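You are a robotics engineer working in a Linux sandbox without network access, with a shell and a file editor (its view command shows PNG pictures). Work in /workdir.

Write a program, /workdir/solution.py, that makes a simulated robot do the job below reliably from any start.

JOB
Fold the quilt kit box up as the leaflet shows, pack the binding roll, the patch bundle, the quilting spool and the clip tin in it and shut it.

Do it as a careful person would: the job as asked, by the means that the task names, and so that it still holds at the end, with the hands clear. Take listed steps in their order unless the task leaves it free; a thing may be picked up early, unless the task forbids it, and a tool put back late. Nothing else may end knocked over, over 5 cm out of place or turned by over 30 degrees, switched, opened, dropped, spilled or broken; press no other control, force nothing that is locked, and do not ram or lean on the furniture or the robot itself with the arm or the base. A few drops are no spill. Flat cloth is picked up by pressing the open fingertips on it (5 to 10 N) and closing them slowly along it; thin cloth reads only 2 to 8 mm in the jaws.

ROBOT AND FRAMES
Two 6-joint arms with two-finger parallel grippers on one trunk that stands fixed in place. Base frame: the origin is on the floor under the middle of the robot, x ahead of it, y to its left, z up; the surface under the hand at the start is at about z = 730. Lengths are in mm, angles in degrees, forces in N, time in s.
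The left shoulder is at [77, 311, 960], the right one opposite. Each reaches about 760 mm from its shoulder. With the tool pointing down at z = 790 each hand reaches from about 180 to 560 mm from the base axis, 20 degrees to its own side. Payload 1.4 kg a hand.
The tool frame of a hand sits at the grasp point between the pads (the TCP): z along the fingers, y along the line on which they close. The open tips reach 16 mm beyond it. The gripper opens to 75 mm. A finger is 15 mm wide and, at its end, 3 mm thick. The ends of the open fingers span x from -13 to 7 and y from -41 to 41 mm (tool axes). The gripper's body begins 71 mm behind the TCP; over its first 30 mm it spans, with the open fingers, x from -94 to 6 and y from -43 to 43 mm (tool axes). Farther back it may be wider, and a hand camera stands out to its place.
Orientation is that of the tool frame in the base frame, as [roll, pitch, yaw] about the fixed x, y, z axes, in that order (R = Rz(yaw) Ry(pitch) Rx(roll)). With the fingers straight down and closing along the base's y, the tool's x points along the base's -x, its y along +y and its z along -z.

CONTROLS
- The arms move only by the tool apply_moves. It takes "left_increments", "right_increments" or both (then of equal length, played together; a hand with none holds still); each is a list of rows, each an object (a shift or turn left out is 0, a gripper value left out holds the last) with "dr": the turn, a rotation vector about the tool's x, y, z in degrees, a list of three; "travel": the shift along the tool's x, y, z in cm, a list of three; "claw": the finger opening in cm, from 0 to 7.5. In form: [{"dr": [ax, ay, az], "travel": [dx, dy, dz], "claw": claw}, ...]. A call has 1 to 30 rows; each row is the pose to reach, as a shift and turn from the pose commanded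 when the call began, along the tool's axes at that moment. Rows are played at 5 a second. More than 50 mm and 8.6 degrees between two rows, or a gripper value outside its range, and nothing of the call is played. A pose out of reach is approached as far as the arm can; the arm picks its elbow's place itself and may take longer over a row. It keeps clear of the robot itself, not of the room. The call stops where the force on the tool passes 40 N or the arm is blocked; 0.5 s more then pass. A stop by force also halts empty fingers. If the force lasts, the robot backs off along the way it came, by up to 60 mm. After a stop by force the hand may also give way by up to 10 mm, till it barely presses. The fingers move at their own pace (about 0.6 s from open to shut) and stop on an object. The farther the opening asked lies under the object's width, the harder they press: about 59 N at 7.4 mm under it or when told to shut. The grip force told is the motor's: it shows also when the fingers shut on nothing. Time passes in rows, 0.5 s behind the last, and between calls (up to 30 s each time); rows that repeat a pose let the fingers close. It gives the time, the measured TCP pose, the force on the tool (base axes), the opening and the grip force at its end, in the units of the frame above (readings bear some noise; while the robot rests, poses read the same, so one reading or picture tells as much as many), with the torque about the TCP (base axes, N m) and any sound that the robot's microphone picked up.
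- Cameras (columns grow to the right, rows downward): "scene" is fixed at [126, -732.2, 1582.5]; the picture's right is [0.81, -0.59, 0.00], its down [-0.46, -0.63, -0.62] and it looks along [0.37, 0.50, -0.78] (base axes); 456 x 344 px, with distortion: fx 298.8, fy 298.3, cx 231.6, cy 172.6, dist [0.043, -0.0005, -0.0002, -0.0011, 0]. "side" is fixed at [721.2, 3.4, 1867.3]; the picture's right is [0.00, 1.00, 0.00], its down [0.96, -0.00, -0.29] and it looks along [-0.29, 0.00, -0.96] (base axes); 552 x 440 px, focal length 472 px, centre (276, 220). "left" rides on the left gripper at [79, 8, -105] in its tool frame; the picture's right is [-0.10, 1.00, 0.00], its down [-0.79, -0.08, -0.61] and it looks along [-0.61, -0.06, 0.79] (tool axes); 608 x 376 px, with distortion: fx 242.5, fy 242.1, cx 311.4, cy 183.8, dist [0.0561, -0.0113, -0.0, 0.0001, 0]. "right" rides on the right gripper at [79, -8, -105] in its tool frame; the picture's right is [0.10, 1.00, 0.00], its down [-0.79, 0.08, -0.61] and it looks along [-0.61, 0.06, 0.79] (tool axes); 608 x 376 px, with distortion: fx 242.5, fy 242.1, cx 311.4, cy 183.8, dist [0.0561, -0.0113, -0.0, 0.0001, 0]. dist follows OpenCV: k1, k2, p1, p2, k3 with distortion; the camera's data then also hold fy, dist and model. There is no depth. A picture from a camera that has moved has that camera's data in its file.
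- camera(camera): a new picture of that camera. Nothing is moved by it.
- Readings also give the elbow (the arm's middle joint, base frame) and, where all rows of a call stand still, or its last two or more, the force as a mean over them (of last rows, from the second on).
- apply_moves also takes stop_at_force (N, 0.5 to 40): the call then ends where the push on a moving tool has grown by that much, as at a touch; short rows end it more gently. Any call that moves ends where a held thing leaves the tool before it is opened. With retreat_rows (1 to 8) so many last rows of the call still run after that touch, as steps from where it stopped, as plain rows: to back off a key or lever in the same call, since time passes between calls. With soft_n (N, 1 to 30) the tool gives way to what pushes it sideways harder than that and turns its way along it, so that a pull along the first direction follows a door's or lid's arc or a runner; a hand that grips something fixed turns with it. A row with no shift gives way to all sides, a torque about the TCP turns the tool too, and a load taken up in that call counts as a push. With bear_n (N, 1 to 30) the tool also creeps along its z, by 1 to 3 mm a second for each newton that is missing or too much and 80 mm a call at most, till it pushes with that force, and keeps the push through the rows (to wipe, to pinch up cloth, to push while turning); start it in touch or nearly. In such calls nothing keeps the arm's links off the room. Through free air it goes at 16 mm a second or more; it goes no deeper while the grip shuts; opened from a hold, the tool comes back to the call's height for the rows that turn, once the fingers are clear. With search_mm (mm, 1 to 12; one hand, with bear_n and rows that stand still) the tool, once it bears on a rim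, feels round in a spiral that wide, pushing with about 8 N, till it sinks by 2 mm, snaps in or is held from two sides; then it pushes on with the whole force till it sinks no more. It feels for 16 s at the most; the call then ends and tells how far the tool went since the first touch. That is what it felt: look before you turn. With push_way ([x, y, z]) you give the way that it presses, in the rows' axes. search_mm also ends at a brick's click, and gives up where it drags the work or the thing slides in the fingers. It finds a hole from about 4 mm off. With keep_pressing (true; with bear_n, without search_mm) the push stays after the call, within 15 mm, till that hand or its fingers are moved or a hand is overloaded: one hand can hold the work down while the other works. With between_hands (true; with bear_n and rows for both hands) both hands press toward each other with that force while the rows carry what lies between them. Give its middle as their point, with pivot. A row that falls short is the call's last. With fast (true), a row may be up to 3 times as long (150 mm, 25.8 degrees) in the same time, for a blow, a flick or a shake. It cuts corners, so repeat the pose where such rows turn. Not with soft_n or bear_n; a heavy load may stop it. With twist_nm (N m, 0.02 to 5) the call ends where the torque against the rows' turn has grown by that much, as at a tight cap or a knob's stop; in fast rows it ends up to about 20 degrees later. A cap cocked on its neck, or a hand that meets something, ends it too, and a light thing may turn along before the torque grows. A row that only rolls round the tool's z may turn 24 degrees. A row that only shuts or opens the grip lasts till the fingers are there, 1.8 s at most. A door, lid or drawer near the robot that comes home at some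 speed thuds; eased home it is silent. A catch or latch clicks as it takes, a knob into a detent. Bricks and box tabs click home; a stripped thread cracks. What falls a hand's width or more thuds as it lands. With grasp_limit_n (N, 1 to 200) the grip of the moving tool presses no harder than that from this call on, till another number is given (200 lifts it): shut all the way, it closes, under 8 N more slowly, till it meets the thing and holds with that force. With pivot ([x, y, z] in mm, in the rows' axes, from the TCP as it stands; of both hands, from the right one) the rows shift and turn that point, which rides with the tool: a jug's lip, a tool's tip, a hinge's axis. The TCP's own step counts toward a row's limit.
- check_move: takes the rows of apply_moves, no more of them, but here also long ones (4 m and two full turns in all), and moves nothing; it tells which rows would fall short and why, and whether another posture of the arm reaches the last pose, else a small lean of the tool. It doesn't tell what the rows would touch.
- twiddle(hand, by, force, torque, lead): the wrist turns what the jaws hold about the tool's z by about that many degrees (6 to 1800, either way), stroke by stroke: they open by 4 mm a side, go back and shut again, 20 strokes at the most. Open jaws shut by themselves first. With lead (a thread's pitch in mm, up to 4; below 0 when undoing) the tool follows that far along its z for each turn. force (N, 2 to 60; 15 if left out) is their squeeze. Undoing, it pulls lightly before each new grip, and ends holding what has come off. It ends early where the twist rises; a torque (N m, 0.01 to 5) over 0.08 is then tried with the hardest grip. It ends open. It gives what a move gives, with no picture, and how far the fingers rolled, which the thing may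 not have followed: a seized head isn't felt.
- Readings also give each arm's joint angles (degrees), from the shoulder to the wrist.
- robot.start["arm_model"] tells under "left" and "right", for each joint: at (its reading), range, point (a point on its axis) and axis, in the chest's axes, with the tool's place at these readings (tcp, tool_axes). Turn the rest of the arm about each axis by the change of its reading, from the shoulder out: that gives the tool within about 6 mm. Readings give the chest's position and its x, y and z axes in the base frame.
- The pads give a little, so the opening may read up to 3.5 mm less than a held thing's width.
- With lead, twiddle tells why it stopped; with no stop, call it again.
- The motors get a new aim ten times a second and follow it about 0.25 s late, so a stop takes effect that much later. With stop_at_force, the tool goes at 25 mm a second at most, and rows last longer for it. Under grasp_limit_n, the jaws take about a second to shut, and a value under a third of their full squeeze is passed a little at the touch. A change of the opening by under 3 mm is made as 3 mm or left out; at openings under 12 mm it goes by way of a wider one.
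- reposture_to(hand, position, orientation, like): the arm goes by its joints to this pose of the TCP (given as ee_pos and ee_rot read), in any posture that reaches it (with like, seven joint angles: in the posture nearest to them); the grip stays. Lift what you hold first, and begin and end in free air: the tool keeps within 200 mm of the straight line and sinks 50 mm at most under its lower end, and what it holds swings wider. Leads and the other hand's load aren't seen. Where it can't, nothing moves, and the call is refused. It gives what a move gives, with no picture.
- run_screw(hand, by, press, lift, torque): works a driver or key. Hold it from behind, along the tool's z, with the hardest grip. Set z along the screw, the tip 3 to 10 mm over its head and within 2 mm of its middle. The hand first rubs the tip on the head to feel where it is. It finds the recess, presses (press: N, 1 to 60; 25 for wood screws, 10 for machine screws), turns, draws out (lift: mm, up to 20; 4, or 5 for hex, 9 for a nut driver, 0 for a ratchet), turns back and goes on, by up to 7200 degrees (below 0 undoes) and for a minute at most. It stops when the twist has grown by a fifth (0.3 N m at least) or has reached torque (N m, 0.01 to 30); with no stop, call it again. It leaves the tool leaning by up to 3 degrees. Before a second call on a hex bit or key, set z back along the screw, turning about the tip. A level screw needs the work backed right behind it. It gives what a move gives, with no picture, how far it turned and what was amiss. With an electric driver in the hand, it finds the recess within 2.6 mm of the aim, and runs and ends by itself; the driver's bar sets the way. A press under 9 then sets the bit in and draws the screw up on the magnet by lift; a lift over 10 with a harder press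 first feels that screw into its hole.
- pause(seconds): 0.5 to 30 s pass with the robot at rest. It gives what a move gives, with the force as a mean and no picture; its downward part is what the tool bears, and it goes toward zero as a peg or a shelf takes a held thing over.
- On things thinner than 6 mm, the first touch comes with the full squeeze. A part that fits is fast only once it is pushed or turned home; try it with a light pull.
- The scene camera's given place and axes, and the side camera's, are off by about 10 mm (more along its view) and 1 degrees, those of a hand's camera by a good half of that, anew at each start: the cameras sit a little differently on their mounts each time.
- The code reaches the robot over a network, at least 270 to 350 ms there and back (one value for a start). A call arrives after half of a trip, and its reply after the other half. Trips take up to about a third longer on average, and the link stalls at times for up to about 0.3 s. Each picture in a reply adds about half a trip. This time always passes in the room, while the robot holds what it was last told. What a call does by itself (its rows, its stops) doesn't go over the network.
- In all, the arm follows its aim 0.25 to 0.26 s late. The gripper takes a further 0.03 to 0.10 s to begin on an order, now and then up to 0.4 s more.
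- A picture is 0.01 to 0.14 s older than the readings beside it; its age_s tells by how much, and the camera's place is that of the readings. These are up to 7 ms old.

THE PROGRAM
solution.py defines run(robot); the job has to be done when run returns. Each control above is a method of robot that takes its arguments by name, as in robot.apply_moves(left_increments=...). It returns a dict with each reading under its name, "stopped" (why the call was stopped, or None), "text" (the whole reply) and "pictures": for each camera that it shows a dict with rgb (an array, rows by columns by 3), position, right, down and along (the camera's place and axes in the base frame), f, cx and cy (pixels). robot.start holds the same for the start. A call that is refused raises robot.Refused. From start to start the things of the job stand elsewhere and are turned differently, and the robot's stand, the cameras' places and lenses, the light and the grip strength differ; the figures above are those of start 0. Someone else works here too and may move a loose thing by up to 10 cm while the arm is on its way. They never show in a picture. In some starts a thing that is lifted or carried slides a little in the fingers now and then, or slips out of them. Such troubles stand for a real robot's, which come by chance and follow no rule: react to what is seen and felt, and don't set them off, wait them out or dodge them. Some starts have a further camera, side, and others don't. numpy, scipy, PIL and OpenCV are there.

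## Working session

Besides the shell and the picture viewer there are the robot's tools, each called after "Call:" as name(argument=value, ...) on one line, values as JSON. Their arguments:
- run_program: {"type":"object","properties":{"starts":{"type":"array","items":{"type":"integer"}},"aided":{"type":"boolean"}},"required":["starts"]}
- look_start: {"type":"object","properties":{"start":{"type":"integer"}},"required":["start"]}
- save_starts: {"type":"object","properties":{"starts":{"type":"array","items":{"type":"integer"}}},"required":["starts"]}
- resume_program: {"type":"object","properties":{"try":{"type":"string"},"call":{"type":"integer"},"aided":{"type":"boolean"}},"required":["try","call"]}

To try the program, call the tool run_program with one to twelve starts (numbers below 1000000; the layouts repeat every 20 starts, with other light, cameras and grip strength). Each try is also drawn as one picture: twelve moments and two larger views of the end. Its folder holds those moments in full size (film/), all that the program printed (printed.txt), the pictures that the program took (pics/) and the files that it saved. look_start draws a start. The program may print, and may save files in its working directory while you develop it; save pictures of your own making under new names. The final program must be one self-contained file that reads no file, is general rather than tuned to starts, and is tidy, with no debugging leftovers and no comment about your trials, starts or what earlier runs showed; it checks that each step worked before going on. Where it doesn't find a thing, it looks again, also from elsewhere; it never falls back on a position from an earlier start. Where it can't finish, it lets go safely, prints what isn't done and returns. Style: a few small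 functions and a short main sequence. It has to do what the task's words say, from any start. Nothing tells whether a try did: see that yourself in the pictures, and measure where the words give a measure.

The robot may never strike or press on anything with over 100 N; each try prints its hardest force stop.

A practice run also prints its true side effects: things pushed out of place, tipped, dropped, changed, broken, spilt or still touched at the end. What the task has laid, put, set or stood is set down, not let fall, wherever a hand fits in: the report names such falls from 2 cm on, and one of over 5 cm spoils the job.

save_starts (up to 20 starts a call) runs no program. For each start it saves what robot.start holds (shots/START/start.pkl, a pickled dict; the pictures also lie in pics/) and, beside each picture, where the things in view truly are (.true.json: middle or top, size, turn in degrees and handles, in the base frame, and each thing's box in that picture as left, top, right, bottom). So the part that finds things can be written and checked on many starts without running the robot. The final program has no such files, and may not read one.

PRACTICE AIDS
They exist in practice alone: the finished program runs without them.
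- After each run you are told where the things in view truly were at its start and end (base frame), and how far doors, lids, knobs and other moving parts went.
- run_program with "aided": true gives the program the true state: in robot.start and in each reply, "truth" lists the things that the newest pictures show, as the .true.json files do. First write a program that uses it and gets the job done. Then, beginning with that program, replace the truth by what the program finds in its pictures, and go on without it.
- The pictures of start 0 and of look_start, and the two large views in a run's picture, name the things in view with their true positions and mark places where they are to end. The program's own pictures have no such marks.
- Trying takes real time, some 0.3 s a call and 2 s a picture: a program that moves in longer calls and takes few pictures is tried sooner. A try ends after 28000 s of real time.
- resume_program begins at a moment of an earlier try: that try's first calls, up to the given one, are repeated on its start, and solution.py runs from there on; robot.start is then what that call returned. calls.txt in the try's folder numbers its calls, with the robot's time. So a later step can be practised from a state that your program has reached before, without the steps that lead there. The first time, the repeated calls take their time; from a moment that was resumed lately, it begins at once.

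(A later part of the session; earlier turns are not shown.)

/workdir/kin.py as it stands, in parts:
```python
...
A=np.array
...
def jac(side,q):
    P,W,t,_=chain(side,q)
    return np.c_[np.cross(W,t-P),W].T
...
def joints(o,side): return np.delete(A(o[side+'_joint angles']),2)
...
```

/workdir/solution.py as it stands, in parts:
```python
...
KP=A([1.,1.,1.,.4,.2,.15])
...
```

```bash
cd /workdir && cat > an5.py <<'E'
from kin import *
import sys
np.set_printoptions(precision=1,suppress=True,linewidth=170)
L=pickle.load(open(sys.argv[1]+'/log.pkl','rb'))
for i,e in enumerate(L):
    if 'o' in e and e['side']=='right':
        o=e['o'];q=joints(o,'right');J=jac('right',q);W=np.r_[A(o['right_force'])/1000,o['right_torque']]
        print(i,'cmd-q',e['cmd']-q,'cmd-goal',e['cmd']-e['goal'],'tau',np.round(-J.T@W,2).tolist(),o['right_force'],o['right_torque'])
E
python3 an5.py runs/024_start16
```

```text
0 cmd-q [ 0.1 -0.8 -0.9  1.4  0.   0.1] cmd-goal [-0.  -1.1 -0.9  0.7  0.   0. ] tau [0.26, -0.95, -0.97, -0.41, 0.08, -0.11] [-0.5, -0.9, -2.6] [0.05, -0.09, 0.05]
1 cmd-q [-0.2  1.8 -1.6  1.1 -0.7  0.9] cmd-goal [-0.3  1.3 -1.1  0.9 -0.7  0.7] tau [-0.04, -2.0, -3.93, -3.08, -0.11, 0.21] [-12.6, -2.1, -0.8] [-0.1, -0.06, 0.08]
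6 cmd-q [-0.3  1.3  0.4 -0.6 -0.5  0.1] cmd-goal [-0.2  1.5  0.8 -0.7 -0.7  0.3] tau [0.17, 0.9, 0.72, 0.21, -0.17, 0.06] [1.3, -0.2, 1.7] [-0.13, 0.08, 0.03]
7 cmd-q [-0.3 -1.2 -1.  -0.5  0.6  0.1] cmd-goal [-0.2 -1.2 -1.1 -0.7  0.6  0.3] tau [-0.13, -1.62, -1.56, -0.79, 0.1, -0.01] [-3.0, -0.2, -2.3] [0.05, 0.05, -0.01]
8 cmd-q [-0.3 -1.2  0.1  1.1  0.5  0.1] cmd-goal [-0.2 -1.2  0.5  0.9  0.6  0.3] tau [-0.01, 0.71, 2.26, 2.03, 0.04, -0.08] [8.0, 1.3, -1.6] [0.05, -0.05, 0.0]
9 cmd-q [-0.3 -1.2 -0.7  0.2  0.5  0.1] cmd-goal [-0.2 -1.2 -0.9  1.   0.6  0.3] tau [-0.44, -1.09, -0.68, -0.11, 0.21, -0.04] [-0.6, 0.8, -2.2] [0.06, 0.0, 0.01]
10 cmd-q [ 0.1 -1.9  0.8 -0.6  0.6  0.6] cmd-goal [ 0.1 -1.2  0.4 -0.7  0.7  0.8] tau [-0.04, 1.12, 3.29, 2.73, 0.08, -0.03] [11.5, 1.8, -1.8] [0.06, 0.12, 0.08]
11 cmd-q [ 0.3 -2.   0.9  0.2  0.6  0.5] cmd-goal [ 0.3 -1.2  0.4 -0.7  0.7  0.8] tau [0.07, 0.97, 3.47, 2.92, -0.0, -0.01] [12.3, 1.7, -2.4] [0.02, 0.1, 0.09]
12 cmd-q [ 0.4 -1.9  0.7  0.6  0.5  0.4] cmd-goal [ 0.3 -1.2  0.4 -0.7  0.7  0.8] tau [0.49, 1.1, 3.32, 2.64, -0.1, -0.01] [11.3, 0.7, -1.7] [0.07, 0.11, 0.06]
13 cmd-q [ 0.4 -2.   1.1  0.8  0.6  0.5] cmd-goal [ 0.3 -1.2  0.4 -0.7  0.7  0.8] tau [0.89, 1.27, 3.54, 2.73, -0.26, 0.03] [11.6, -0.1, -1.5] [0.06, 0.05, 0.06]
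14 cmd-q [ 0.5 -1.9  1.1  1.   0.5  0.5] cmd-goal [ 0.3 -1.2  0.4 -0.7  0.7  0.8] tau [1.01, 0.84, 3.38, 2.72, -0.32, 0.07] [11.8, -0.4, -2.5] [0.05, 0.08, 0.09]
15 cmd-q [ 0.5 -1.6  1.   1.7  0.2  0.4] cmd-goal [ 0.3 -1.1  0.4 -0.7  0.7  0.8] tau [0.59, 1.18, 3.57, 2.68, -0.19, 0.02] [11.4, 0.5, -1.7] [0.03, 0.06, 0.08]
16 cmd-q [ 0.4 -1.3  1.4  2.   0.1  0.4] cmd-goal [ 0.3 -1.1  0.4 -0.7  0.7  0.8] tau [0.17, 1.15, 3.49, 2.57, 0.0, 0.01] [10.9, 1.3, -1.6] [0.07, 0.08, 0.11]
17 cmd-q [ 0.5 -1.2  1.6  2.4 -0.   0.5] cmd-goal [ 0.3 -1.1  0.4 -0.7  0.7  0.8] tau [0.3, 0.73, 3.09, 2.37, -0.08, -0.01] [10.2, 1.0, -2.4] [0.03, 0.07, 0.07]
18 cmd-q [ 0.6 -1.   1.4  3.4 -0.2  0.5] cmd-goal [ 0.3 -1.1  0.4 -0.7  0.7  0.8] tau [0.55, 1.08, 3.42, 2.48, -0.17, -0.0] [10.6, 0.5, -1.9] [0.04, 0.03, 0.06]
19 cmd-q [ 0.6  0.2  1.6  3.9 -0.2  0.5] cmd-goal [ 0.3  0.1  0.4 -0.7  0.7  0.8] tau [0.45, 1.7, 3.12, 1.94, -0.15, -0.02] [8.1, 0.4, 0.5] [0.01, 0.03, 0.02]
20 cmd-q [ 0.7  1.8  1.4  4.5 -0.3  0.3] cmd-goal [ 0.3  1.2  0.4 -0.7  0.7  0.8] tau [0.37, 2.17, 2.41, 1.12, -0.12, 0.07] [4.5, -0.2, 3.2] [0.02, 0.05, 0.08]
21 cmd-q [ 0.7  2.5  1.5  4.4 -0.3  0.3] cmd-goal [ 0.3  1.2  0.4 -0.7  0.7  0.8] tau [0.41, 2.9, 2.46, 0.9, -0.14, 0.07] [3.2, -0.5, 5.4] [0.01, 0.04, 0.07]
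22 cmd-q [ 0.7  3.1  1.6  4.  -0.5  0.3] cmd-goal [ 0.3  1.2  0.4 -0.7  0.7  0.8] tau [0.89, 3.94, 2.99, 0.92, -0.33, 0.15] [3.3, -1.6, 7.9] [-0.01, 0.09, 0.09]
23 cmd-q [ 0.7  3.2  1.7  4.2 -0.6  0.3] cmd-goal [ 0.3  1.2  0.4 -0.7  0.7  0.8] tau [0.67, 3.73, 2.94, 0.98, -0.19, 0.08] [3.6, -1.0, 7.2] [0.05, 0.13, 0.07]
25 cmd-q [ 0.7 -1.4  0.6  6.8 -1.5  0.4] cmd-goal [ 0.3 -1.1 -0.7  0.6  0.7  0.8] tau [0.6, -1.2, 0.56, 0.98, -0.15, 0.04] [4.5, -0.7, -5.1] [0.08, -0.11, 0.06]
26 cmd-q [ 0.5 -2.   0.   5.8 -2.4  0.1] cmd-goal [ 0.2 -1.1 -0.7  0.6  0.6  0.4] tau [1.01, -1.88, -0.35, 0.55, -0.3, 0.02] [2.7, -1.8, -5.8] [0.06, -0.12, -0.02]
27 cmd-q [-0.  -2.  -0.4  4.1 -1.9 -0.7] cmd-goal [-0.2 -1.1 -0.8  0.6  0.4 -0.6] tau [0.31, -1.48, -0.09, 0.62, -0.13, -0.11] [2.7, 0.0, -4.8] [-0.04, -0.06, -0.11]
28 cmd-q [-0.   1.5 -1.   2.6 -1.  -0.7] cmd-goal [-0.2  1.3 -0.8  0.6  0.2 -0.7] tau [-0.04, -0.84, -2.22, -1.58, -0.03, -0.01] [-6.8, -0.9, 0.6] [-0.04, -0.09, -0.07]
29 cmd-q [-0.4  1.7 -1.2  2.  -1.1 -0.8] cmd-goal [-0.2  1.3 -0.8  0.6 -0.1 -0.7] tau [-0.09, -1.23, -2.93, -2.13, 0.01, 0.01] [-9.0, -1.2, 0.5] [-0.02, -0.08, -0.06]
30 cmd-q [-0.4  1.2 -0.6  0.3 -0.7 -0.7] cmd-goal [-0.2  1.3 -0.8  0.6 -0.4 -0.7] tau [-0.32, -1.6, -3.58, -2.72, 0.1, -0.03] [-11.4, -1.0, 0.6] [-0.02, -0.07, -0.1]
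31 cmd-q [-0.4 -2.  -0.4  0.4 -0.6 -0.5] cmd-goal [-0.2 -1.2 -0.8  0.6 -0.4 -0.7] tau [-0.31, -1.42, -0.95, -0.14, 0.07, -0.11] [-1.0, 0.7, -3.1] [-0.04, -0.09, -0.09]
```

View /workdir/runs/024_start16/film.png

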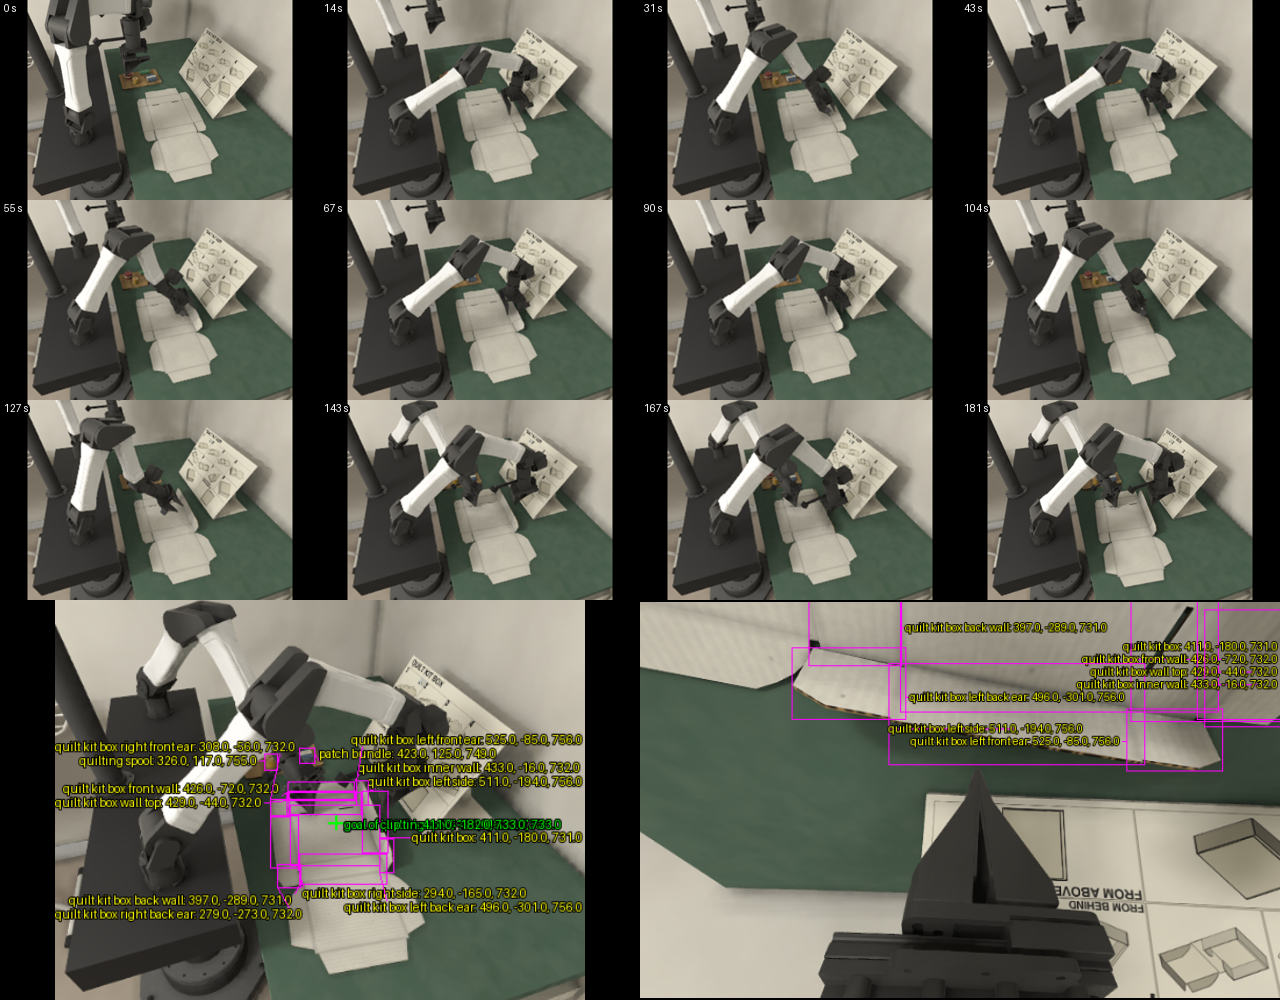

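```bash
cd /workdir && cat > an6.py <<'E'
from kin import *
import sys
np.set_printoptions(precision=1,suppress=True,linewidth=170)
D=[]
for r in ('023_start16','022_start16','021_start16','017_start16'):
  for i,e in enumerate(pickle.load(open('runs/'+r+'/log.pkl','rb'))):
    if 'o' in e and e['side']=='right' and not e['o']['stopped']:
        o=e['o'];q=joints(o,'right');J=jac('right',q);W=np.r_[A(o['right_force'])/1000,o['right_torque']]
        t=-(J[:3].T@W[:3]+J[3:].T@W[3:]);D.append(np.r_[e['cmd']-q,t,o['right_force'][2]])
        if r[:3]=='023' and o['right_force'][2]>10: print(i,e['cmd']-q,t,o['right_force'],o['right_torque'])
D=A(D);D=D[D[:,-1]>12]
for j in range(6): print(j,np.polyfit(D[:,j],D[:,6+j],1).round(3).tolist(),np.corrcoef(D[:,j],D[:,6+j])[0,1].round(2))
E
python3 an6.py
```

```text
7 [-0.   7.8  2.9 -1.9 -1.9  0.5] [ 0.2  8.4  2.5 -2.4 -0.6 -0.3] [-5.4, -1.3, 21.5] [0.07, 0.7, -0.06]
8 [-0.2  7.5  3.5 -2.9 -2.1  0.3] [ 0.1  9.   3.6 -1.4 -0.5 -0.1] [-2.3, -0.5, 21.1] [0.21, 0.53, -0.03]
9 [ 0.2  5.9  4.   1.4 -2.9  2.1] [-0.3  9.3  6.1  1.2 -0.7  0.5] [5.5, 1.6, 19.1] [0.03, 0.79, 0.07]
10 [ 0.2  5.8  4.5  2.7 -3.6  2.8] [-0.2  9.   5.7  1.3 -0.8  0.6] [3.2, 0.7, 19.8] [0.03, 0.76, 0.17]
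11 [-0.2  5.7  3.   6.5 -4.8  2. ] [-0.4  7.6  4.1  1.3 -1.   0.4] [-1.3, 0.4, 17.9] [0.01, 0.24, 0.07]
18 [-0.2  7.8  3.6 -2.4 -1.4 -0.6] [-0.4  9.8  3.7 -1.8 -0.5 -0.3] [-2.8, 0.5, 23.5] [0.03, 0.8, -0.13]
19 [-0.3  7.7  3.4 -3.1 -1.4 -0.7] [-0.5 10.7  5.6 -0.1 -0.4  0. ] [3.8, 2.1, 22.2] [0.1, 0.68, -0.13]
20 [ 0.1  5.8  4.1  1.5 -3.1  2.3] [ 0.1  8.8  5.7  1.1 -0.7  0.5] [5.2, 0.6, 18.2] [0.06, 0.74, 0.14]
21 [ 0.1  5.8  4.1  3.4 -3.7  3. ] [-0.5  8.6  5.5  1.3 -0.7  0.6] [2.9, 1.3, 19.1] [0.05, 0.78, 0.17]
22 [ 0.   5.6  3.9  5.8 -4.5  3. ] [-0.2  8.6  5.3  1.7 -0.9  0.6] [1.5, 0.5, 19.9] [0.08, 0.65, 0.07]
23 [ 0.1  5.4  3.5  8.8 -4.5  3.3] [-0.5  7.8  4.7  2.2 -1.   0.7] [0.5, 1.1, 18.6] [-0.12, 0.46, 0.06]
24 [-0.   6.2  3.  12.5 -5.   4.1] [-0.2  8.2  4.7  2.8 -1.   0.9] [1.0, 0.5, 19.6] [-0.12, 0.41, 0.07]
32 [-0.1  7.8  3.6 -2.3 -2.4  0.4] [-0.2  9.8  4.8 -0.5 -0.5  0. ] [1.4, 0.8, 21.7] [0.17, 0.7, -0.05]
33 [-0.2  7.8  3.6 -2.7 -2.3  0.3] [-0.1 10.2  4.4 -1.1 -0.6 -0.1] [-1.5, 0.0, 23.8] [0.27, 0.53, -0.03]
34 [ 0.2  5.5  3.8  1.9 -3.   2.1] [ 0.2  8.6  5.6  1.2 -0.7  0.4] [4.8, 0.4, 17.8] [0.11, 0.52, 0.09]
35 [ 0.2  5.5  3.7  4.5 -3.9  2.9] [-0.3  8.3  5.5  1.5 -0.7  0.6] [3.4, 0.8, 18.0] [0.05, 0.52, 0.22]
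36 [-0.   5.3  3.7  6.6 -4.9  3. ] [-0.1  7.7  4.8  1.6 -0.9  0.6] [1.4, 0.0, 18.1] [0.04, 0.56, 0.19]
37 [ 0.1  5.7  3.1  9.6 -4.4  2.4] [ 0.   7.7  4.5  2.2 -1.1  0.6] [0.2, -0.2, 18.6] [-0.01, 0.39, 0.08]
38 [-0.2  6.1  3.  12.6 -5.6  3.2] [-0.6  8.   4.   2.7 -1.   0.7] [-1.6, 1.0, 20.3] [-0.01, 0.31, 0.04]
43 [ 0.1  8.1  3.3 -1.7 -2.9  0.7] [-0.5 10.6  5.5 -0.2 -0.7  0.2] [2.5, 1.4, 23.2] [0.0, 0.7, 0.03]
44 [-0.4  7.9  3.3 -5.9 -2.4  0.2] [-1.  11.1  5.5 -0.4 -0.4  0.1] [1.6, 2.2, 24.8] [0.25, 0.36, 0.1]
45 [ 0.1  5.3  4.3  1.6 -4.2  2.6] [-0.3  8.6  6.2  1.1 -1.   0.6] [7.9, 2.3, 19.1] [-0.42, 1.29, -0.03]
46 [ 0.   5.7  4.3  2.1 -4.2  3.7] [-0.2  8.8  6.4  1.2 -0.8  0.7] [7.5, 2.0, 21.2] [-0.22, 1.84, -0.02]
47 [ 0.1  5.9  4.2  3.4 -4.5  3.9] [-0.2  8.5  6.1  1.3 -0.9  0.9] [7.0, 2.1, 22.4] [-0.32, 2.39, -0.12]
48 [-0.2  8.   3.3  6.  -5.4  3.5] [-0.6 10.7  4.5  1.4 -1.1  0.6] [-2.6, 1.0, 33.0] [0.43, 2.65, -0.1]
49 [-0.6  7.2  2.7  8.7 -6.4  4.1] [-0.5 10.   3.9  1.9 -1.4  0.8] [-0.9, 2.7, 31.8] [0.04, 3.17, -0.72]
0 [0.835, -0.158] 0.86
1 [1.469, -1.035] 0.89
2 [1.461, -0.356] 0.97
3 [0.254, -0.205] 0.81
4 [0.196, 0.085] 0.84
5 [0.208, -0.01] 0.98
```

```bash
cd /workdir
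mkdir -p src && cat > src/a_kin.py <<'E'
import cv2
import numpy as np
from scipy.optimize import least_squares
from scipy.spatial.transform import Rotation

A = np.array
X, Y, Z = np.eye(3)
TABLE = 730.0
TIP = A([0, 0, 16.0])
DOWN = np.diag([-1.0, 1, -1])
WRIST = A([44, 0, 166.3])
SIGN = {'right': 1, 'left': -1}
LOW = A([-148, -88, 2, -88, 2, -118.0])
HIGH = A([173, 118, 175, 88, 178, 118.0])
STIFF = A([1.4, 1.4, 1.4, 0.175, 0.175, 0.175])


def sin(a):
    return np.sin(np.radians(a))


def cos(a):
    return np.cos(np.radians(a))


def atan(y, x):
    return np.degrees(np.arctan2(y, x))


def norm(v):
    return np.linalg.norm(v, axis=-1)


def rot(v):
    """Rotation matrix of a rotation vector in degrees."""
    return cv2.Rodrigues(np.radians(A(v, float)))[0]


def unrot(R):
    return np.degrees(Rotation.from_matrix(R).as_rotvec())


def heading(a):
    return A([cos(a), sin(a), 0])


def tool(yaw, tilt=0, toward=None):
    """Tool pointing down and turned by yaw, its tip then swung by tilt toward a heading."""
    toward = yaw if toward is None else toward
    return rot(-tilt * heading(toward + 90)) @ rot(yaw * Z) @ DOWN


def shoulder(side):
    return A([60, -300.0 * SIGN[side], 960])


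def chain(side, q):
    """Joint origins, joint axes, TCP and tool axes of an arm."""
    s, base = SIGN[side], shoulder(side)
    R = rot(s * q[0] * Z)
    p1 = base + 20 * R[:, 0]
    p2 = p1 + R @ rot(q[1] * Y) @ [0, 0, 264]
    p3 = p2 + R @ rot((q[1] + q[2]) * Y) @ [-60, 0, 245]
    R4 = R @ rot((q[1] + q[2] + q[3]) * Y)
    wrist = p3 + 74 * R4[:, 2]
    T = R4 @ rot(s * (q[4] - 90) * X) @ rot(s * q[5] * Z)
    axes = A([s * Z, R[:, 1], R[:, 1], R[:, 1], s * R4[:, 0], s * T[:, 2]])
    return A([base, p1, p2, p3, wrist, wrist]), axes, wrist + T @ WRIST, T


def forward(side, q):
    return chain(side, q)[2:]


def inverse(side, p, T):
    """Joint angles for a TCP pose, and the least room left to full stretch or a joint's end."""
    s, w = SIGN[side], p - T @ WRIST - shoulder(side)
    a = atan(w[1], w[0])
    M = rot(-a * Z) @ T
    pitch = atan(M[0, 2], M[2, 2]) % 360
    r, h = np.hypot(w[0], w[1]) - 20 - 74 * sin(pitch), w[2] - 74 * cos(pitch)
    d, upper, fore = np.hypot(r, h), 264, np.hypot(60, 245)
    bend = np.degrees(np.arccos(np.clip((d * d - upper ** 2 - fore ** 2) / (2 * upper * fore), -1, 1)))
    q2 = atan(r, h) - atan(fore * sin(bend), upper + fore * cos(bend))
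    q3 = bend + atan(60, 245)
    q5 = 90 - s * np.degrees(np.arcsin(np.clip(M[1, 2], -1, 1)))
    q = A([s * a, q2, q3, pitch - q2 - q3, q5, s * atan(M[1, 0], M[1, 1])])
    return q, min(upper + fore - d, (q - LOW).min(), (HIGH - q).min())
E
cat > src/b_arm.py <<'E'


def drag(side, q):
    """How far friction lets each joint trail its command: rising (row 0) and falling (row 1)."""
    points, axes, tcp, T = chain(side, q)
    out = np.cross(axes[1], Z)
    r = points @ out
    hand = 1.6 * (r[4] - r[1:3]) + 0.7 * (T @ [10, 0, 70] @ out)
    g2 = abs(0.75 * (r[2] - r[1]) + (r[2] + r[3]) / 2 - r[1] + hand[0]) * 9.8e-3
    g3 = abs((r[3] - r[2]) / 2 + hand[1]) * 9.8e-3
    return A([[0.3, 0.3 + 0.09 * g2, 0.1 + 0.15 * g3, 0.7, 0.8, 0.75],
              [0.3, 0.45 + 0.11 * g2, 0.15 + 0.2 * g3, 0.8, 0.8, 0.75]])


class Arm:
    """One arm, commanded by its joints so that friction, sag under a push and offsets are allowed for."""

    def __init__(self, robot, side):
        self.robot, self.side = robot, side
        self.offset, self.mount, self.gain = np.zeros(6), np.zeros(6), np.ones((2, 6))
        self.read(robot.start)
        self.restart()

    def read(self, reply):
        side = self.side
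        self.reply, self.opening = reply, reply[side + '_opening']
        self.squeeze = reply[side + '_gripper_force']
        q = np.delete(A(reply[side + '_joint angles']), 2)
        points, axes, p, R = chain(side, q)
        seen = Rotation.from_euler('xyz', reply[side + '_ee_rot'], degrees=True).as_matrix()
        J = np.r_[np.radians(np.cross(axes, p - points)).T, axes.T, np.eye(6)]
        error = np.r_[reply[side + '_ee_pos'] - p, unrot(seen @ R.T), np.zeros(6)]
        self.q = q + np.linalg.lstsq(J, error, rcond=None)[0]

    def restart(self):
        """Make the place where the arm stands its commanded one."""
        p, R = forward(self.side, self.q)
        self.cmd, self.goal, self.lead, self.push = self.q, self.q, np.zeros(6), np.zeros(3)
        angles = Rotation.from_matrix(R).as_euler('xyz', degrees=True)
        try:
            self.read(self.robot.reposture_to(hand=self.side, position=p.tolist(), orientation=angles.tolist(),
                                              like=np.insert(self.q, 2, 0).tolist()))
        except self.robot.Refused:
            pass

    def pose(self, at=TIP):
        """Where a point of the tool is, and the tool's axes."""
        p, R = forward(self.side, self.q + self.offset)
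        return p + R @ at, R

    def aim(self, at=TIP):
        """Where a point of the tool was last sent, and the tool's axes."""
        p, R = forward(self.side, self.goal + self.offset)
        return p + R @ at, R

    def solve(self, p, R, at=TIP):
        q, room = inverse(self.side, p - R @ at, R)
        return q - self.offset, room

    def lag(self, q, lead):
        d = drag(self.side, q) * self.gain
        return lead * np.where(lead > 0, d[0], d[1])

    def learn(self, moved):
        d = drag(self.side, self.q)
        for j in np.flatnonzero(moved):
            k = int(self.lead[j] < 0)
            seen = (self.cmd[j] - self.q[j]) * np.sign(self.lead[j]) / d[k, j]
            self.gain[k, j] += 0.5 * (np.clip(seen, 0.4, 1.8) - self.gain[k, j])

    def play(self, cmds, claws, **options):
        """Play joint commands, one or more rows each. False if the robot cut them short."""
        rows, last = [], self.cmd
        for cmd, claw in zip(cmds, claws):
            (p0, R0), (p1, R1) = forward(self.side, last), forward(self.side, cmd)
            n = int(max(norm(p1 - p0) / 46, norm(unrot(R0.T @ R1)) / 7.8)) + 1
            rows += [(last + (cmd - last) * (i + 1) / n, claw) for i in range(n)]
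            last = cmd
        for i in range(0, len(rows), 30):
            p0, R0 = forward(self.side, self.cmd)
            steps = []
            for self.cmd, claw in rows[i:i + 30]:
                p, R = forward(self.side, self.cmd)
                steps.append({'dr': unrot(R0.T @ R).tolist(), 'travel': (R0.T @ (p - p0) / 10).tolist()})
                if claw is not None:
                    steps[-1]['claw'] = float(np.clip(claw, 0, 75)) / 10
            self.read(self.robot.apply_moves(**{self.side + '_increments': steps}, **options))
            note(self)
            if self.reply['stopped'] or 'out of reach' in self.reply['text']:
                self.restart()
                return False
        return True

    def move(self, *stops, at=TIP, claw=None, step=30, turn=6, hold=1, free=False, **options):
        """Lead a point of the tool through stops (place, axes, force to push with[, opening]).

        A stop may leave out the force. With an opening, the fingers follow it and 'at' is a function of it.
        """
        width = self.opening
        point = at if callable(at) else lambda w: at
        (p0, R0), f0, start = self.aim(point(width)), self.push, self.q
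        run, cmds, claws = np.zeros(6), [], []
        for p1, R1, *rest in stops:
            f1 = rest[0] + np.zeros(3) if rest else np.zeros(3)
            w1 = rest[1] if len(rest) > 1 else width
            v = unrot(R0.T @ R1)
            n = int(max(norm(p1 - p0) / step, norm(v) / turn, norm(f1 - f0) / 4, abs(w1 - width) / 8) - 0.01) + 1
            for k in np.arange(1, n + 1) / n:
                p, w = p0 + (p1 - p0) * k, width + (w1 - width) * k
                q, room = self.solve(p, R0 @ rot(v * k), point(w))
                if room < 1: print('REACH', self.side, p, q, room)
                points, axes = chain(self.side, q + self.offset)[:2]
                torque = np.cross(axes, p - points) @ (f0 + (f1 - f0) * k) / 1000
                d = q - self.goal
                run = np.where(run * d > 0, run + d, d)
                self.lead, self.goal = np.clip(self.lead + d / 0.15, -1, 1), q
                cmds.append(q + 0.93 * self.lag(q, self.lead) + torque / STIFF)
                claws.append(w if len(rest) > 1 else claw)
            p0, R0, f0, width = p1, R1, f1, w1
        self.push = f0
        done = self.play(cmds + cmds[-1:] * hold, claws + claws[-1:] * hold, **options)
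        if done and free:
            self.learn((abs(run) > 0.6) & (abs(self.q - start) > 0.2) & (abs(self.lead) > 0.9))
        return done

    def settle(self, within=1.0):
        """In free air, work off what friction has left of the last move."""
        for _ in range(3):
            (p, R), (p1, R1) = self.pose(), self.aim()
            if norm(p - p1) < within and norm(unrot(R.T @ R1)) < within:
                return
            error, start = self.goal - self.q, self.q
            way, off = np.sign(error), abs(error) > [0.05, 0.06, 0.06, 0.12, 0.15, 0.3]
            lag = abs(self.lag(self.goal, way))
            lead = np.maximum(0.8 * lag, np.minimum((self.cmd - self.q) * way, 1.5 * lag) - 0.25 * abs(error))
            cmd, self.lead = np.where(off, self.goal + way * lead, self.cmd), np.where(off, way, self.lead)
            self.play([(self.cmd + cmd) / 2, cmd, cmd], [None] * 3)
            self.learn(off & ((self.q - start) * way > 0.12))

    def grip(self, width, force=200):
        self.play([self.cmd] * 2, [width] * 2, grasp_limit_n=float(force))
E
cat > src/c_box.py <<'E'


# The blank lying flat, y toward its front wall: each panel's parent, a point of its crease, its outward way.
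CARD = 3.0
CREASES = {'front': ('base', 84.2 * Y, Y), 'top': ('front', 134.2 * Y, Y), 'inner': ('top', 140.9 * Y, Y),
           'back': ('base', -84.2 * Y, -Y), 'lid': ('back', -134.3 * Y, -Y), 'tuck': ('lid', -294 * Y, -Y)}
for hand, way in (('-', -X), ('+', X)):
    CREASES['side' + hand] = ('base', 93.5 * way, way)
    CREASES['front ear' + hand] = ('side' + hand, 80.8 * Y + 118 * way, Y)
    CREASES['back ear' + hand] = ('side' + hand, -80.8 * Y + 118 * way, -Y)
    CREASES['wing' + hand] = ('lid', 88.9 * way - 230 * Y, way)


class Box:
    """Place of the box and the angles of its creases."""

    def __init__(self, centre, yaw):
        self.centre, self.yaw, self.angle = A([centre[0], centre[1], TABLE]), yaw, dict.fromkeys(CREASES, 0.0)

    def way(self, v):
        return rot(self.yaw * Z) @ v

    def __call__(self, x, y, z):
        return self.centre + self.way([x, y, z])

    def frame(self, panel, angle=None):
        """Rotation and shift that take a panel from the flat blank's middle plane into the room."""
        if panel == 'base':
            return rot(self.yaw * Z), self.centre + CARD / 2 * Z
        parent, point, out = CREASES[panel]
        R, p = self.frame(parent, angle)
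        fold = rot(np.cross(out, Z) * (angle or {}).get(panel, self.angle[panel]))
        return R @ fold, p + R @ (point - fold @ point)

    def on(self, panel, point, angle=None):
        R, p = self.frame(panel, angle)
        return p + A(point) @ R.T
E
cat > src/x_dev.py <<'E'


import pickle
np.set_printoptions(precision=1,suppress=True,linewidth=170)
LOG=[];TRUTH={}
NAMES={'front wall':'front','wall top':'top','inner wall':'inner','back wall':'back','lid':'lid','lid flap':'tuck'}
for a_,b_ in (('right','-'),('left','+')): NAMES.update({a_+' side':'side'+b_,a_+' front ear':'front ear'+b_,a_+' back ear':'back ear'+b_,a_+' lid wing':'wing'+b_})
def take(o):
    for t in o.get('truth') or []: TRUTH[NAMES.get(t['name'][14:],t['name']) if t['name'].startswith('quilt kit box') else t['name']]=dict(t,time=o['clock'])
def note(arm):
    o=arm.reply;take(o);LOG.append(dict(side=arm.side,cmd=arm.cmd,goal=arm.goal,o={k:v for k,v in o.items() if k!='pictures'}))
    ex=[l[:150] for l in o['text'].split('\n') if not l.startswith(('clock','left_','right_','chest','left joints','right joints','stops so far'))]
    if ex: print('!',len(LOG),arm.side,ex)
CAL={8:dict(right=[-0.29,0.29,0.1,-0.11,0.68,1.46,7.56,-5.45,-1.23,-0.02,-0.59,0.14],left=[-0.11,-0.14,0.96,-0.32,0.17,2.79,5.1,-8.34,8.41,0.35,-0.66,0.12]),
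7:dict(right=[-1.18,-0.38,1.51,-1.29,-1.88,0.75,-4.66,-0.32,3.74,0.45,0.36,0.02],left=[-0.54,0.83,-0.52,1.28,-0.23,1.86,3.96,1.71,-6.64,-0.61,-0.19,-0.09]),
16:dict(right=[-0.77,0.78,-1.24,1.93,-0.53,0.25,1.7,-3.45,0.92,0.29,0.17,0.07],left=[0.65,-0.3,1.62,-2.01,1.51,0.9,0.05,-7.38,4.06,-0.58,-0.41,0.13])}
def arms(robot,s):
    out=[];take(robot.start)
    for side in ('right','left'):
        a=Arm(robot,side);a.offset=A(CAL[s][side][:6]);a.mount=A(CAL[s][side][6:]);out.append(a)
    return out
def true_box():
    t=TRUTH['quilt kit box'];b=Box(t['centre'],t['yaw']%360-180);M=[0];Q=[complex(*t['centre'][:2])];ys=[b.yaw]
    for k in CREASES:
        if k in TRUTH:
            e=TRUTH[k];b.angle[k]=e['now']
            if e['time']==t['time'] and k in('side+','side-','front','back','top','inner','lid','tuck'): ys.append((atan(e['axis'][1],e['axis'][0])-b.yaw+45)%90-45+b.yaw)
    b.yaw=np.mean(ys);return b
def angles(): return ' '.join(f"{k}={TRUTH[k]['now']:.0f}" for k in CREASES if k in TRUTH and abs(TRUTH[k]['now'])>1.5)
def where(arm,at=TIP):
    b=true_box();return rot(-b.yaw*Z)@(arm.pose(at)[0]-b.centre)
def state(arm,msg='',at=TIP):
    t=TRUTH['quilt kit box'];b=true_box()
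    print(len(LOG),msg,arm.side[0],where(arm,at),'F',rot(-b.yaw*Z)@arm.reply[arm.side+'_force'],'w',arm.opening,'g',arm.squeeze,angles(),t['centre'],round(b.yaw,1),t['tilt'] or '')
def run(robot):
    try: main(robot)
    finally: pickle.dump(LOG,open('log.pkl','wb'))
E
cat > src/d_fold.py <<'E'


WIDTH = {'side': 50.5, 'wing': 42.6, 'tuck': 43.7, 'inner': 46.9}


class Crease:
    """Tool poses about a crease that lies on the table: one finger inside it, the other beyond its flap."""

    def __init__(self, box, flap, along, hand):
        _, point, out = CREASES[flap]
        self.out, self.hand = box.way(out), hand
        self.axis = np.cross(self.out, Z)
        self.point = box(*point) + CARD * Z + along * self.axis
        self.width = WIDTH[flap.strip('+-')]

    def axes(self, roll):
        y = self.hand * self.out
        return rot(self.axis * roll) @ np.c_[np.cross(Z, y), y, -Z]

    def inner_tip(self, opening):
        return TIP - self.hand * opening / 2 * Y


def rest_angle(bent):
    """The angle that card springs back to."""
    return max(0.65 * (bent - 14.5), 0)


def pinch_up(arm, c, top):
    """Raise a flap in strokes, pinched between its root and its edge. True once the jaws hold its faces."""
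    wide, root, rest = c.width + 9, c.point - 5 * c.out, 0
    arm.move((root + 75 * Z, c.axes(-3)), at=c.inner_tip(wide), claw=wide, free=True, grasp_limit_n=200)
    arm.move((root + 8 * Z, c.axes(-3)), at=c.inner_tip(wide), step=15, free=True)
    arm.settle()
    arm.move((root, c.axes(-3)), (root, c.axes(-3), -19 * Z), at=c.inner_tip(wide), step=3)
    state(arm, 'pressed', c.inner_tip(wide)); print(where(arm, c.inner_tip(-wide)))
    for stroke in range(6):
        span = c.width * cos(rest)
        arm.grip(span - 7 if rest < 26 else 0, 12 if rest == 0 else min(28 * np.tan(np.radians(rest + 23)), 55))
        held = arm.opening
        state(arm, f'pinch {rest:.0f}', c.inner_tip(held))
        if held < 8:
            return True
        reached = 0
        for roll in (22, top):
            arm.move((root, c.axes(roll), -(17 if roll < 30 else 11) * Z - 2 * c.out), at=c.inner_tip(held), turn=3, hold=0)
            state(arm, f'roll {roll}', c.inner_tip(arm.opening))
            if arm.squeeze < 2:
                break
            reached = roll
        rest = rest_angle(rest + reached + 3)
        if rest == 0:
            return False
        arm.move((root, c.axes(roll), -10 * Z, wide), (root, c.axes(0), -17 * Z, wide), at=c.inner_tip, grasp_limit_n=200)
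    return False


def overbend(arm, c, top):
    """Bend a flap held by its faces so far that it springs back to about upright."""
    arm.move((c.point + 3 * Z, c.axes(0), 0, 12), (c.point + 14 * Z, c.axes(0), 0, 12), grasp_limit_n=200, step=8)
    arm.grip(0, 50)
    at, hinge = TIP + 15.5 * Z, c.point - CARD / 2 * Z
    state(arm, 'regrip', at)
    for roll in (20, 40, top):
        arm.move((hinge, c.axes(roll), -5 * Z), at=at, turn=4)
        state(arm, f'bend {roll}', at); print(arm.reply[arm.side + '_torque'])
    arm.move((hinge, c.axes(-3)), at=at)
    arm.grip(30)
    arm.move((c.point + 70 * Z, c.axes(0)))
    state(arm, 'done')
E
cat > mk.sh <<'E'
#!/bin/bash
cd /workdir; (cat src/[a-x]_*.py; cat) > solution.py; python3 -m py_compile solution.py
E
./mk.sh <<'E'
def main(robot):
    R,L=arms(robot,16)
    L.move((A([250,400,950.]),tool(0)))
    for flap,along,hand,top,over in (('side+',40,-1,48,56),('side-',-20,1,38,40)):
        c=Crease(true_box(),flap,along,hand)
        if pinch_up(R,c,top):
            overbend(R,Crease(true_box(),flap,along,hand),over)
        else: return
E
```

```text
(no output)
```

Call:
run_program(starts=[16], aided=true)

```text
start 16: the program ran to its end; ended at 27 s after 11 calls; force stops 0; side effects: kit box is still touched; picture: runs/025_start16/film.png
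truly, at the start (base frame, mm): quilt kit box middle [431.0, -170.0, 731.0], turned 176.0 degrees; binding roll middle [299.0, 189.0, 753.0], turned -90.0 degrees; quilt kit box inside top [431.0, -172.0, 733.0], turned 176.0 degrees; patch bundle middle [423.0, 125.0, 749.0], turned -86.0 degrees; quilting spool middle [326.0, 117.0, 755.0], turned -90.0 degrees; clip tin middle [401.0, 195.0, 747.0], turned -93.0 degrees; quilt kit box right front ear middle [321.0, -52.0, 731.0], turned to -0.0 degrees (shut 90.0, open 0.0); quilt kit box right side middle [313.0, -161.0, 731.0], turned to 0.0 degrees (shut 90.0, open 0.0); parts board middle [361.0, 157.0, 734.0], turned -90.0 degrees; quilt kit box front wall middle [439.0, -61.0, 731.0], turned to -0.0 degrees (shut 90.0, open 0.0); quilt kit box right back ear middle [305.0, -270.0, 731.0], turned to 0.0 degrees (shut 90.0, open 0.0); quilt kit box wall top middle [441.0, -33.0, 731.0], turned to -0.0 degrees (shut 90.0, open 0.0); quilt kit box inner wall middle [444.0, -5.0, 731.0], turned to -0.0 degrees (shut 90.0, open 0.0); quilt kit box back wall middle [423.0, -279.0, 731.0], turned to -0.0 degrees (shut 90.0, open 0.0); quilt kit box right lid wing middle [307.0, -378.0, 731.0], turned to 0.0 degrees (shut 90.0, open 0.0); quilt kit box left front ear middle [558.0, -69.0, 731.0], turned to -0.0 degrees (shut 90.0, open 0.0)
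truly, at the end (base frame, mm): quilt kit box middle [431.0, -170.0, 731.0], turned 176.0 degrees; binding roll middle [299.0, 189.0, 753.0], turned -90.0 degrees; quilt kit box inside top [431.0, -172.0, 733.0], turned 176.0 degrees; patch bundle middle [423.0, 125.0, 749.0], turned -86.0 degrees; quilting spool middle [326.0, 117.0, 755.0], turned -90.0 degrees; clip tin middle [401.0, 195.0, 747.0], turned -93.0 degrees; quilt kit box left side middle [549.0, -179.0, 734.0], turned to 4.6 degrees (shut 90.0, open 0.0); quilt kit box left back ear middle [541.0, -287.0, 734.0], turned to 0.0 degrees (shut 90.0, open 0.0); quilt kit box back wall middle [423.0, -279.0, 732.0], turned to 0.0 degrees (shut 90.0, open 0.0); quilt kit box left front ear middle [557.0, -69.0, 734.0], turned to 0.0 degrees (shut 90.0, open 0.0); quilt kit box left lid wing middle [523.0, -394.0, 732.0], turned to 0.0 degrees (shut 90.0, open 0.0); quilt kit box front wall middle [439.0, -61.0, 732.0], turned to 0.0 degrees (shut 90.0, open 0.0); quilt kit box wall top middle [441.0, -33.0, 732.0], turned to -0.0 degrees (shut 90.0, open 0.0); quilt kit box lid middle [415.0, -383.0, 732.0], turned to -0.0 degrees (shut 90.0, open 0.0); quilt kit box inner wall middle [443.0, -5.0, 732.0], turned to -0.0 degrees (shut 90.0, open 0.0); quilt kit box right side middle [312.0, -161.0, 732.0], turned to 0.0 degrees (shut 90.0, open 0.0)
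truly, parts that move: quilt kit box right front ear turns from 90 (shut) to 0 (open) degrees: -0 at the start, -0 to -0 on the way, -0 at the end; quilt kit box right side turns from 90 (shut) to 0 (open) degrees: 0 at the start, 0 to 0 on the way, 0 at the end; quilt kit box front wall turns from 90 (shut) to 0 (open) degrees: -0 at the start, -0 to -0 on the way, 0 at the end; quilt kit box right back ear turns from 90 (shut) to 0 (open) degrees: 0 at the start, 0 to 0 on the way, 0 at the end; quilt kit box wall top turns from 90 (shut) to 0 (open) degrees: -0 at the start, -0 to -0 on the way, -0 at the end; quilt kit box inner wall turns from 90 (shut) to 0 (open) degrees: -0 at the start, -0 to -0 on the way, -0 at the end; quilt kit box back wall turns from 90 (shut) to 0 (open) degrees: -0 at the start, -0 to -0 on the way, 0 at the end; quilt kit box right lid wing turns from 90 (shut) to 0 (open) degrees: 0 at the start, 0 to 0 on the way, 0 at the end
7 pressed r [ 86.1 -38.   -1.4] F [-10.3  -2.6  21.4] w 58.5 g 0.1  [431.0, -170.0, 731.0] -4.0 
[145.5 -38.4  -4.7]
8 pinch 0 r [ 88.3 -37.1  -1.6] F [-9.2 -3.1 21.2] w 52.6 g 11.5  [433.0, -170.0, 731.0] -4.5 
9 roll 22 r [ 88.6 -36.4   0.3] F [ 6.6  1.3 12.9] w 44.5 g 0.1 side+=5 [431.0, -170.0, 731.0] -4.0
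```

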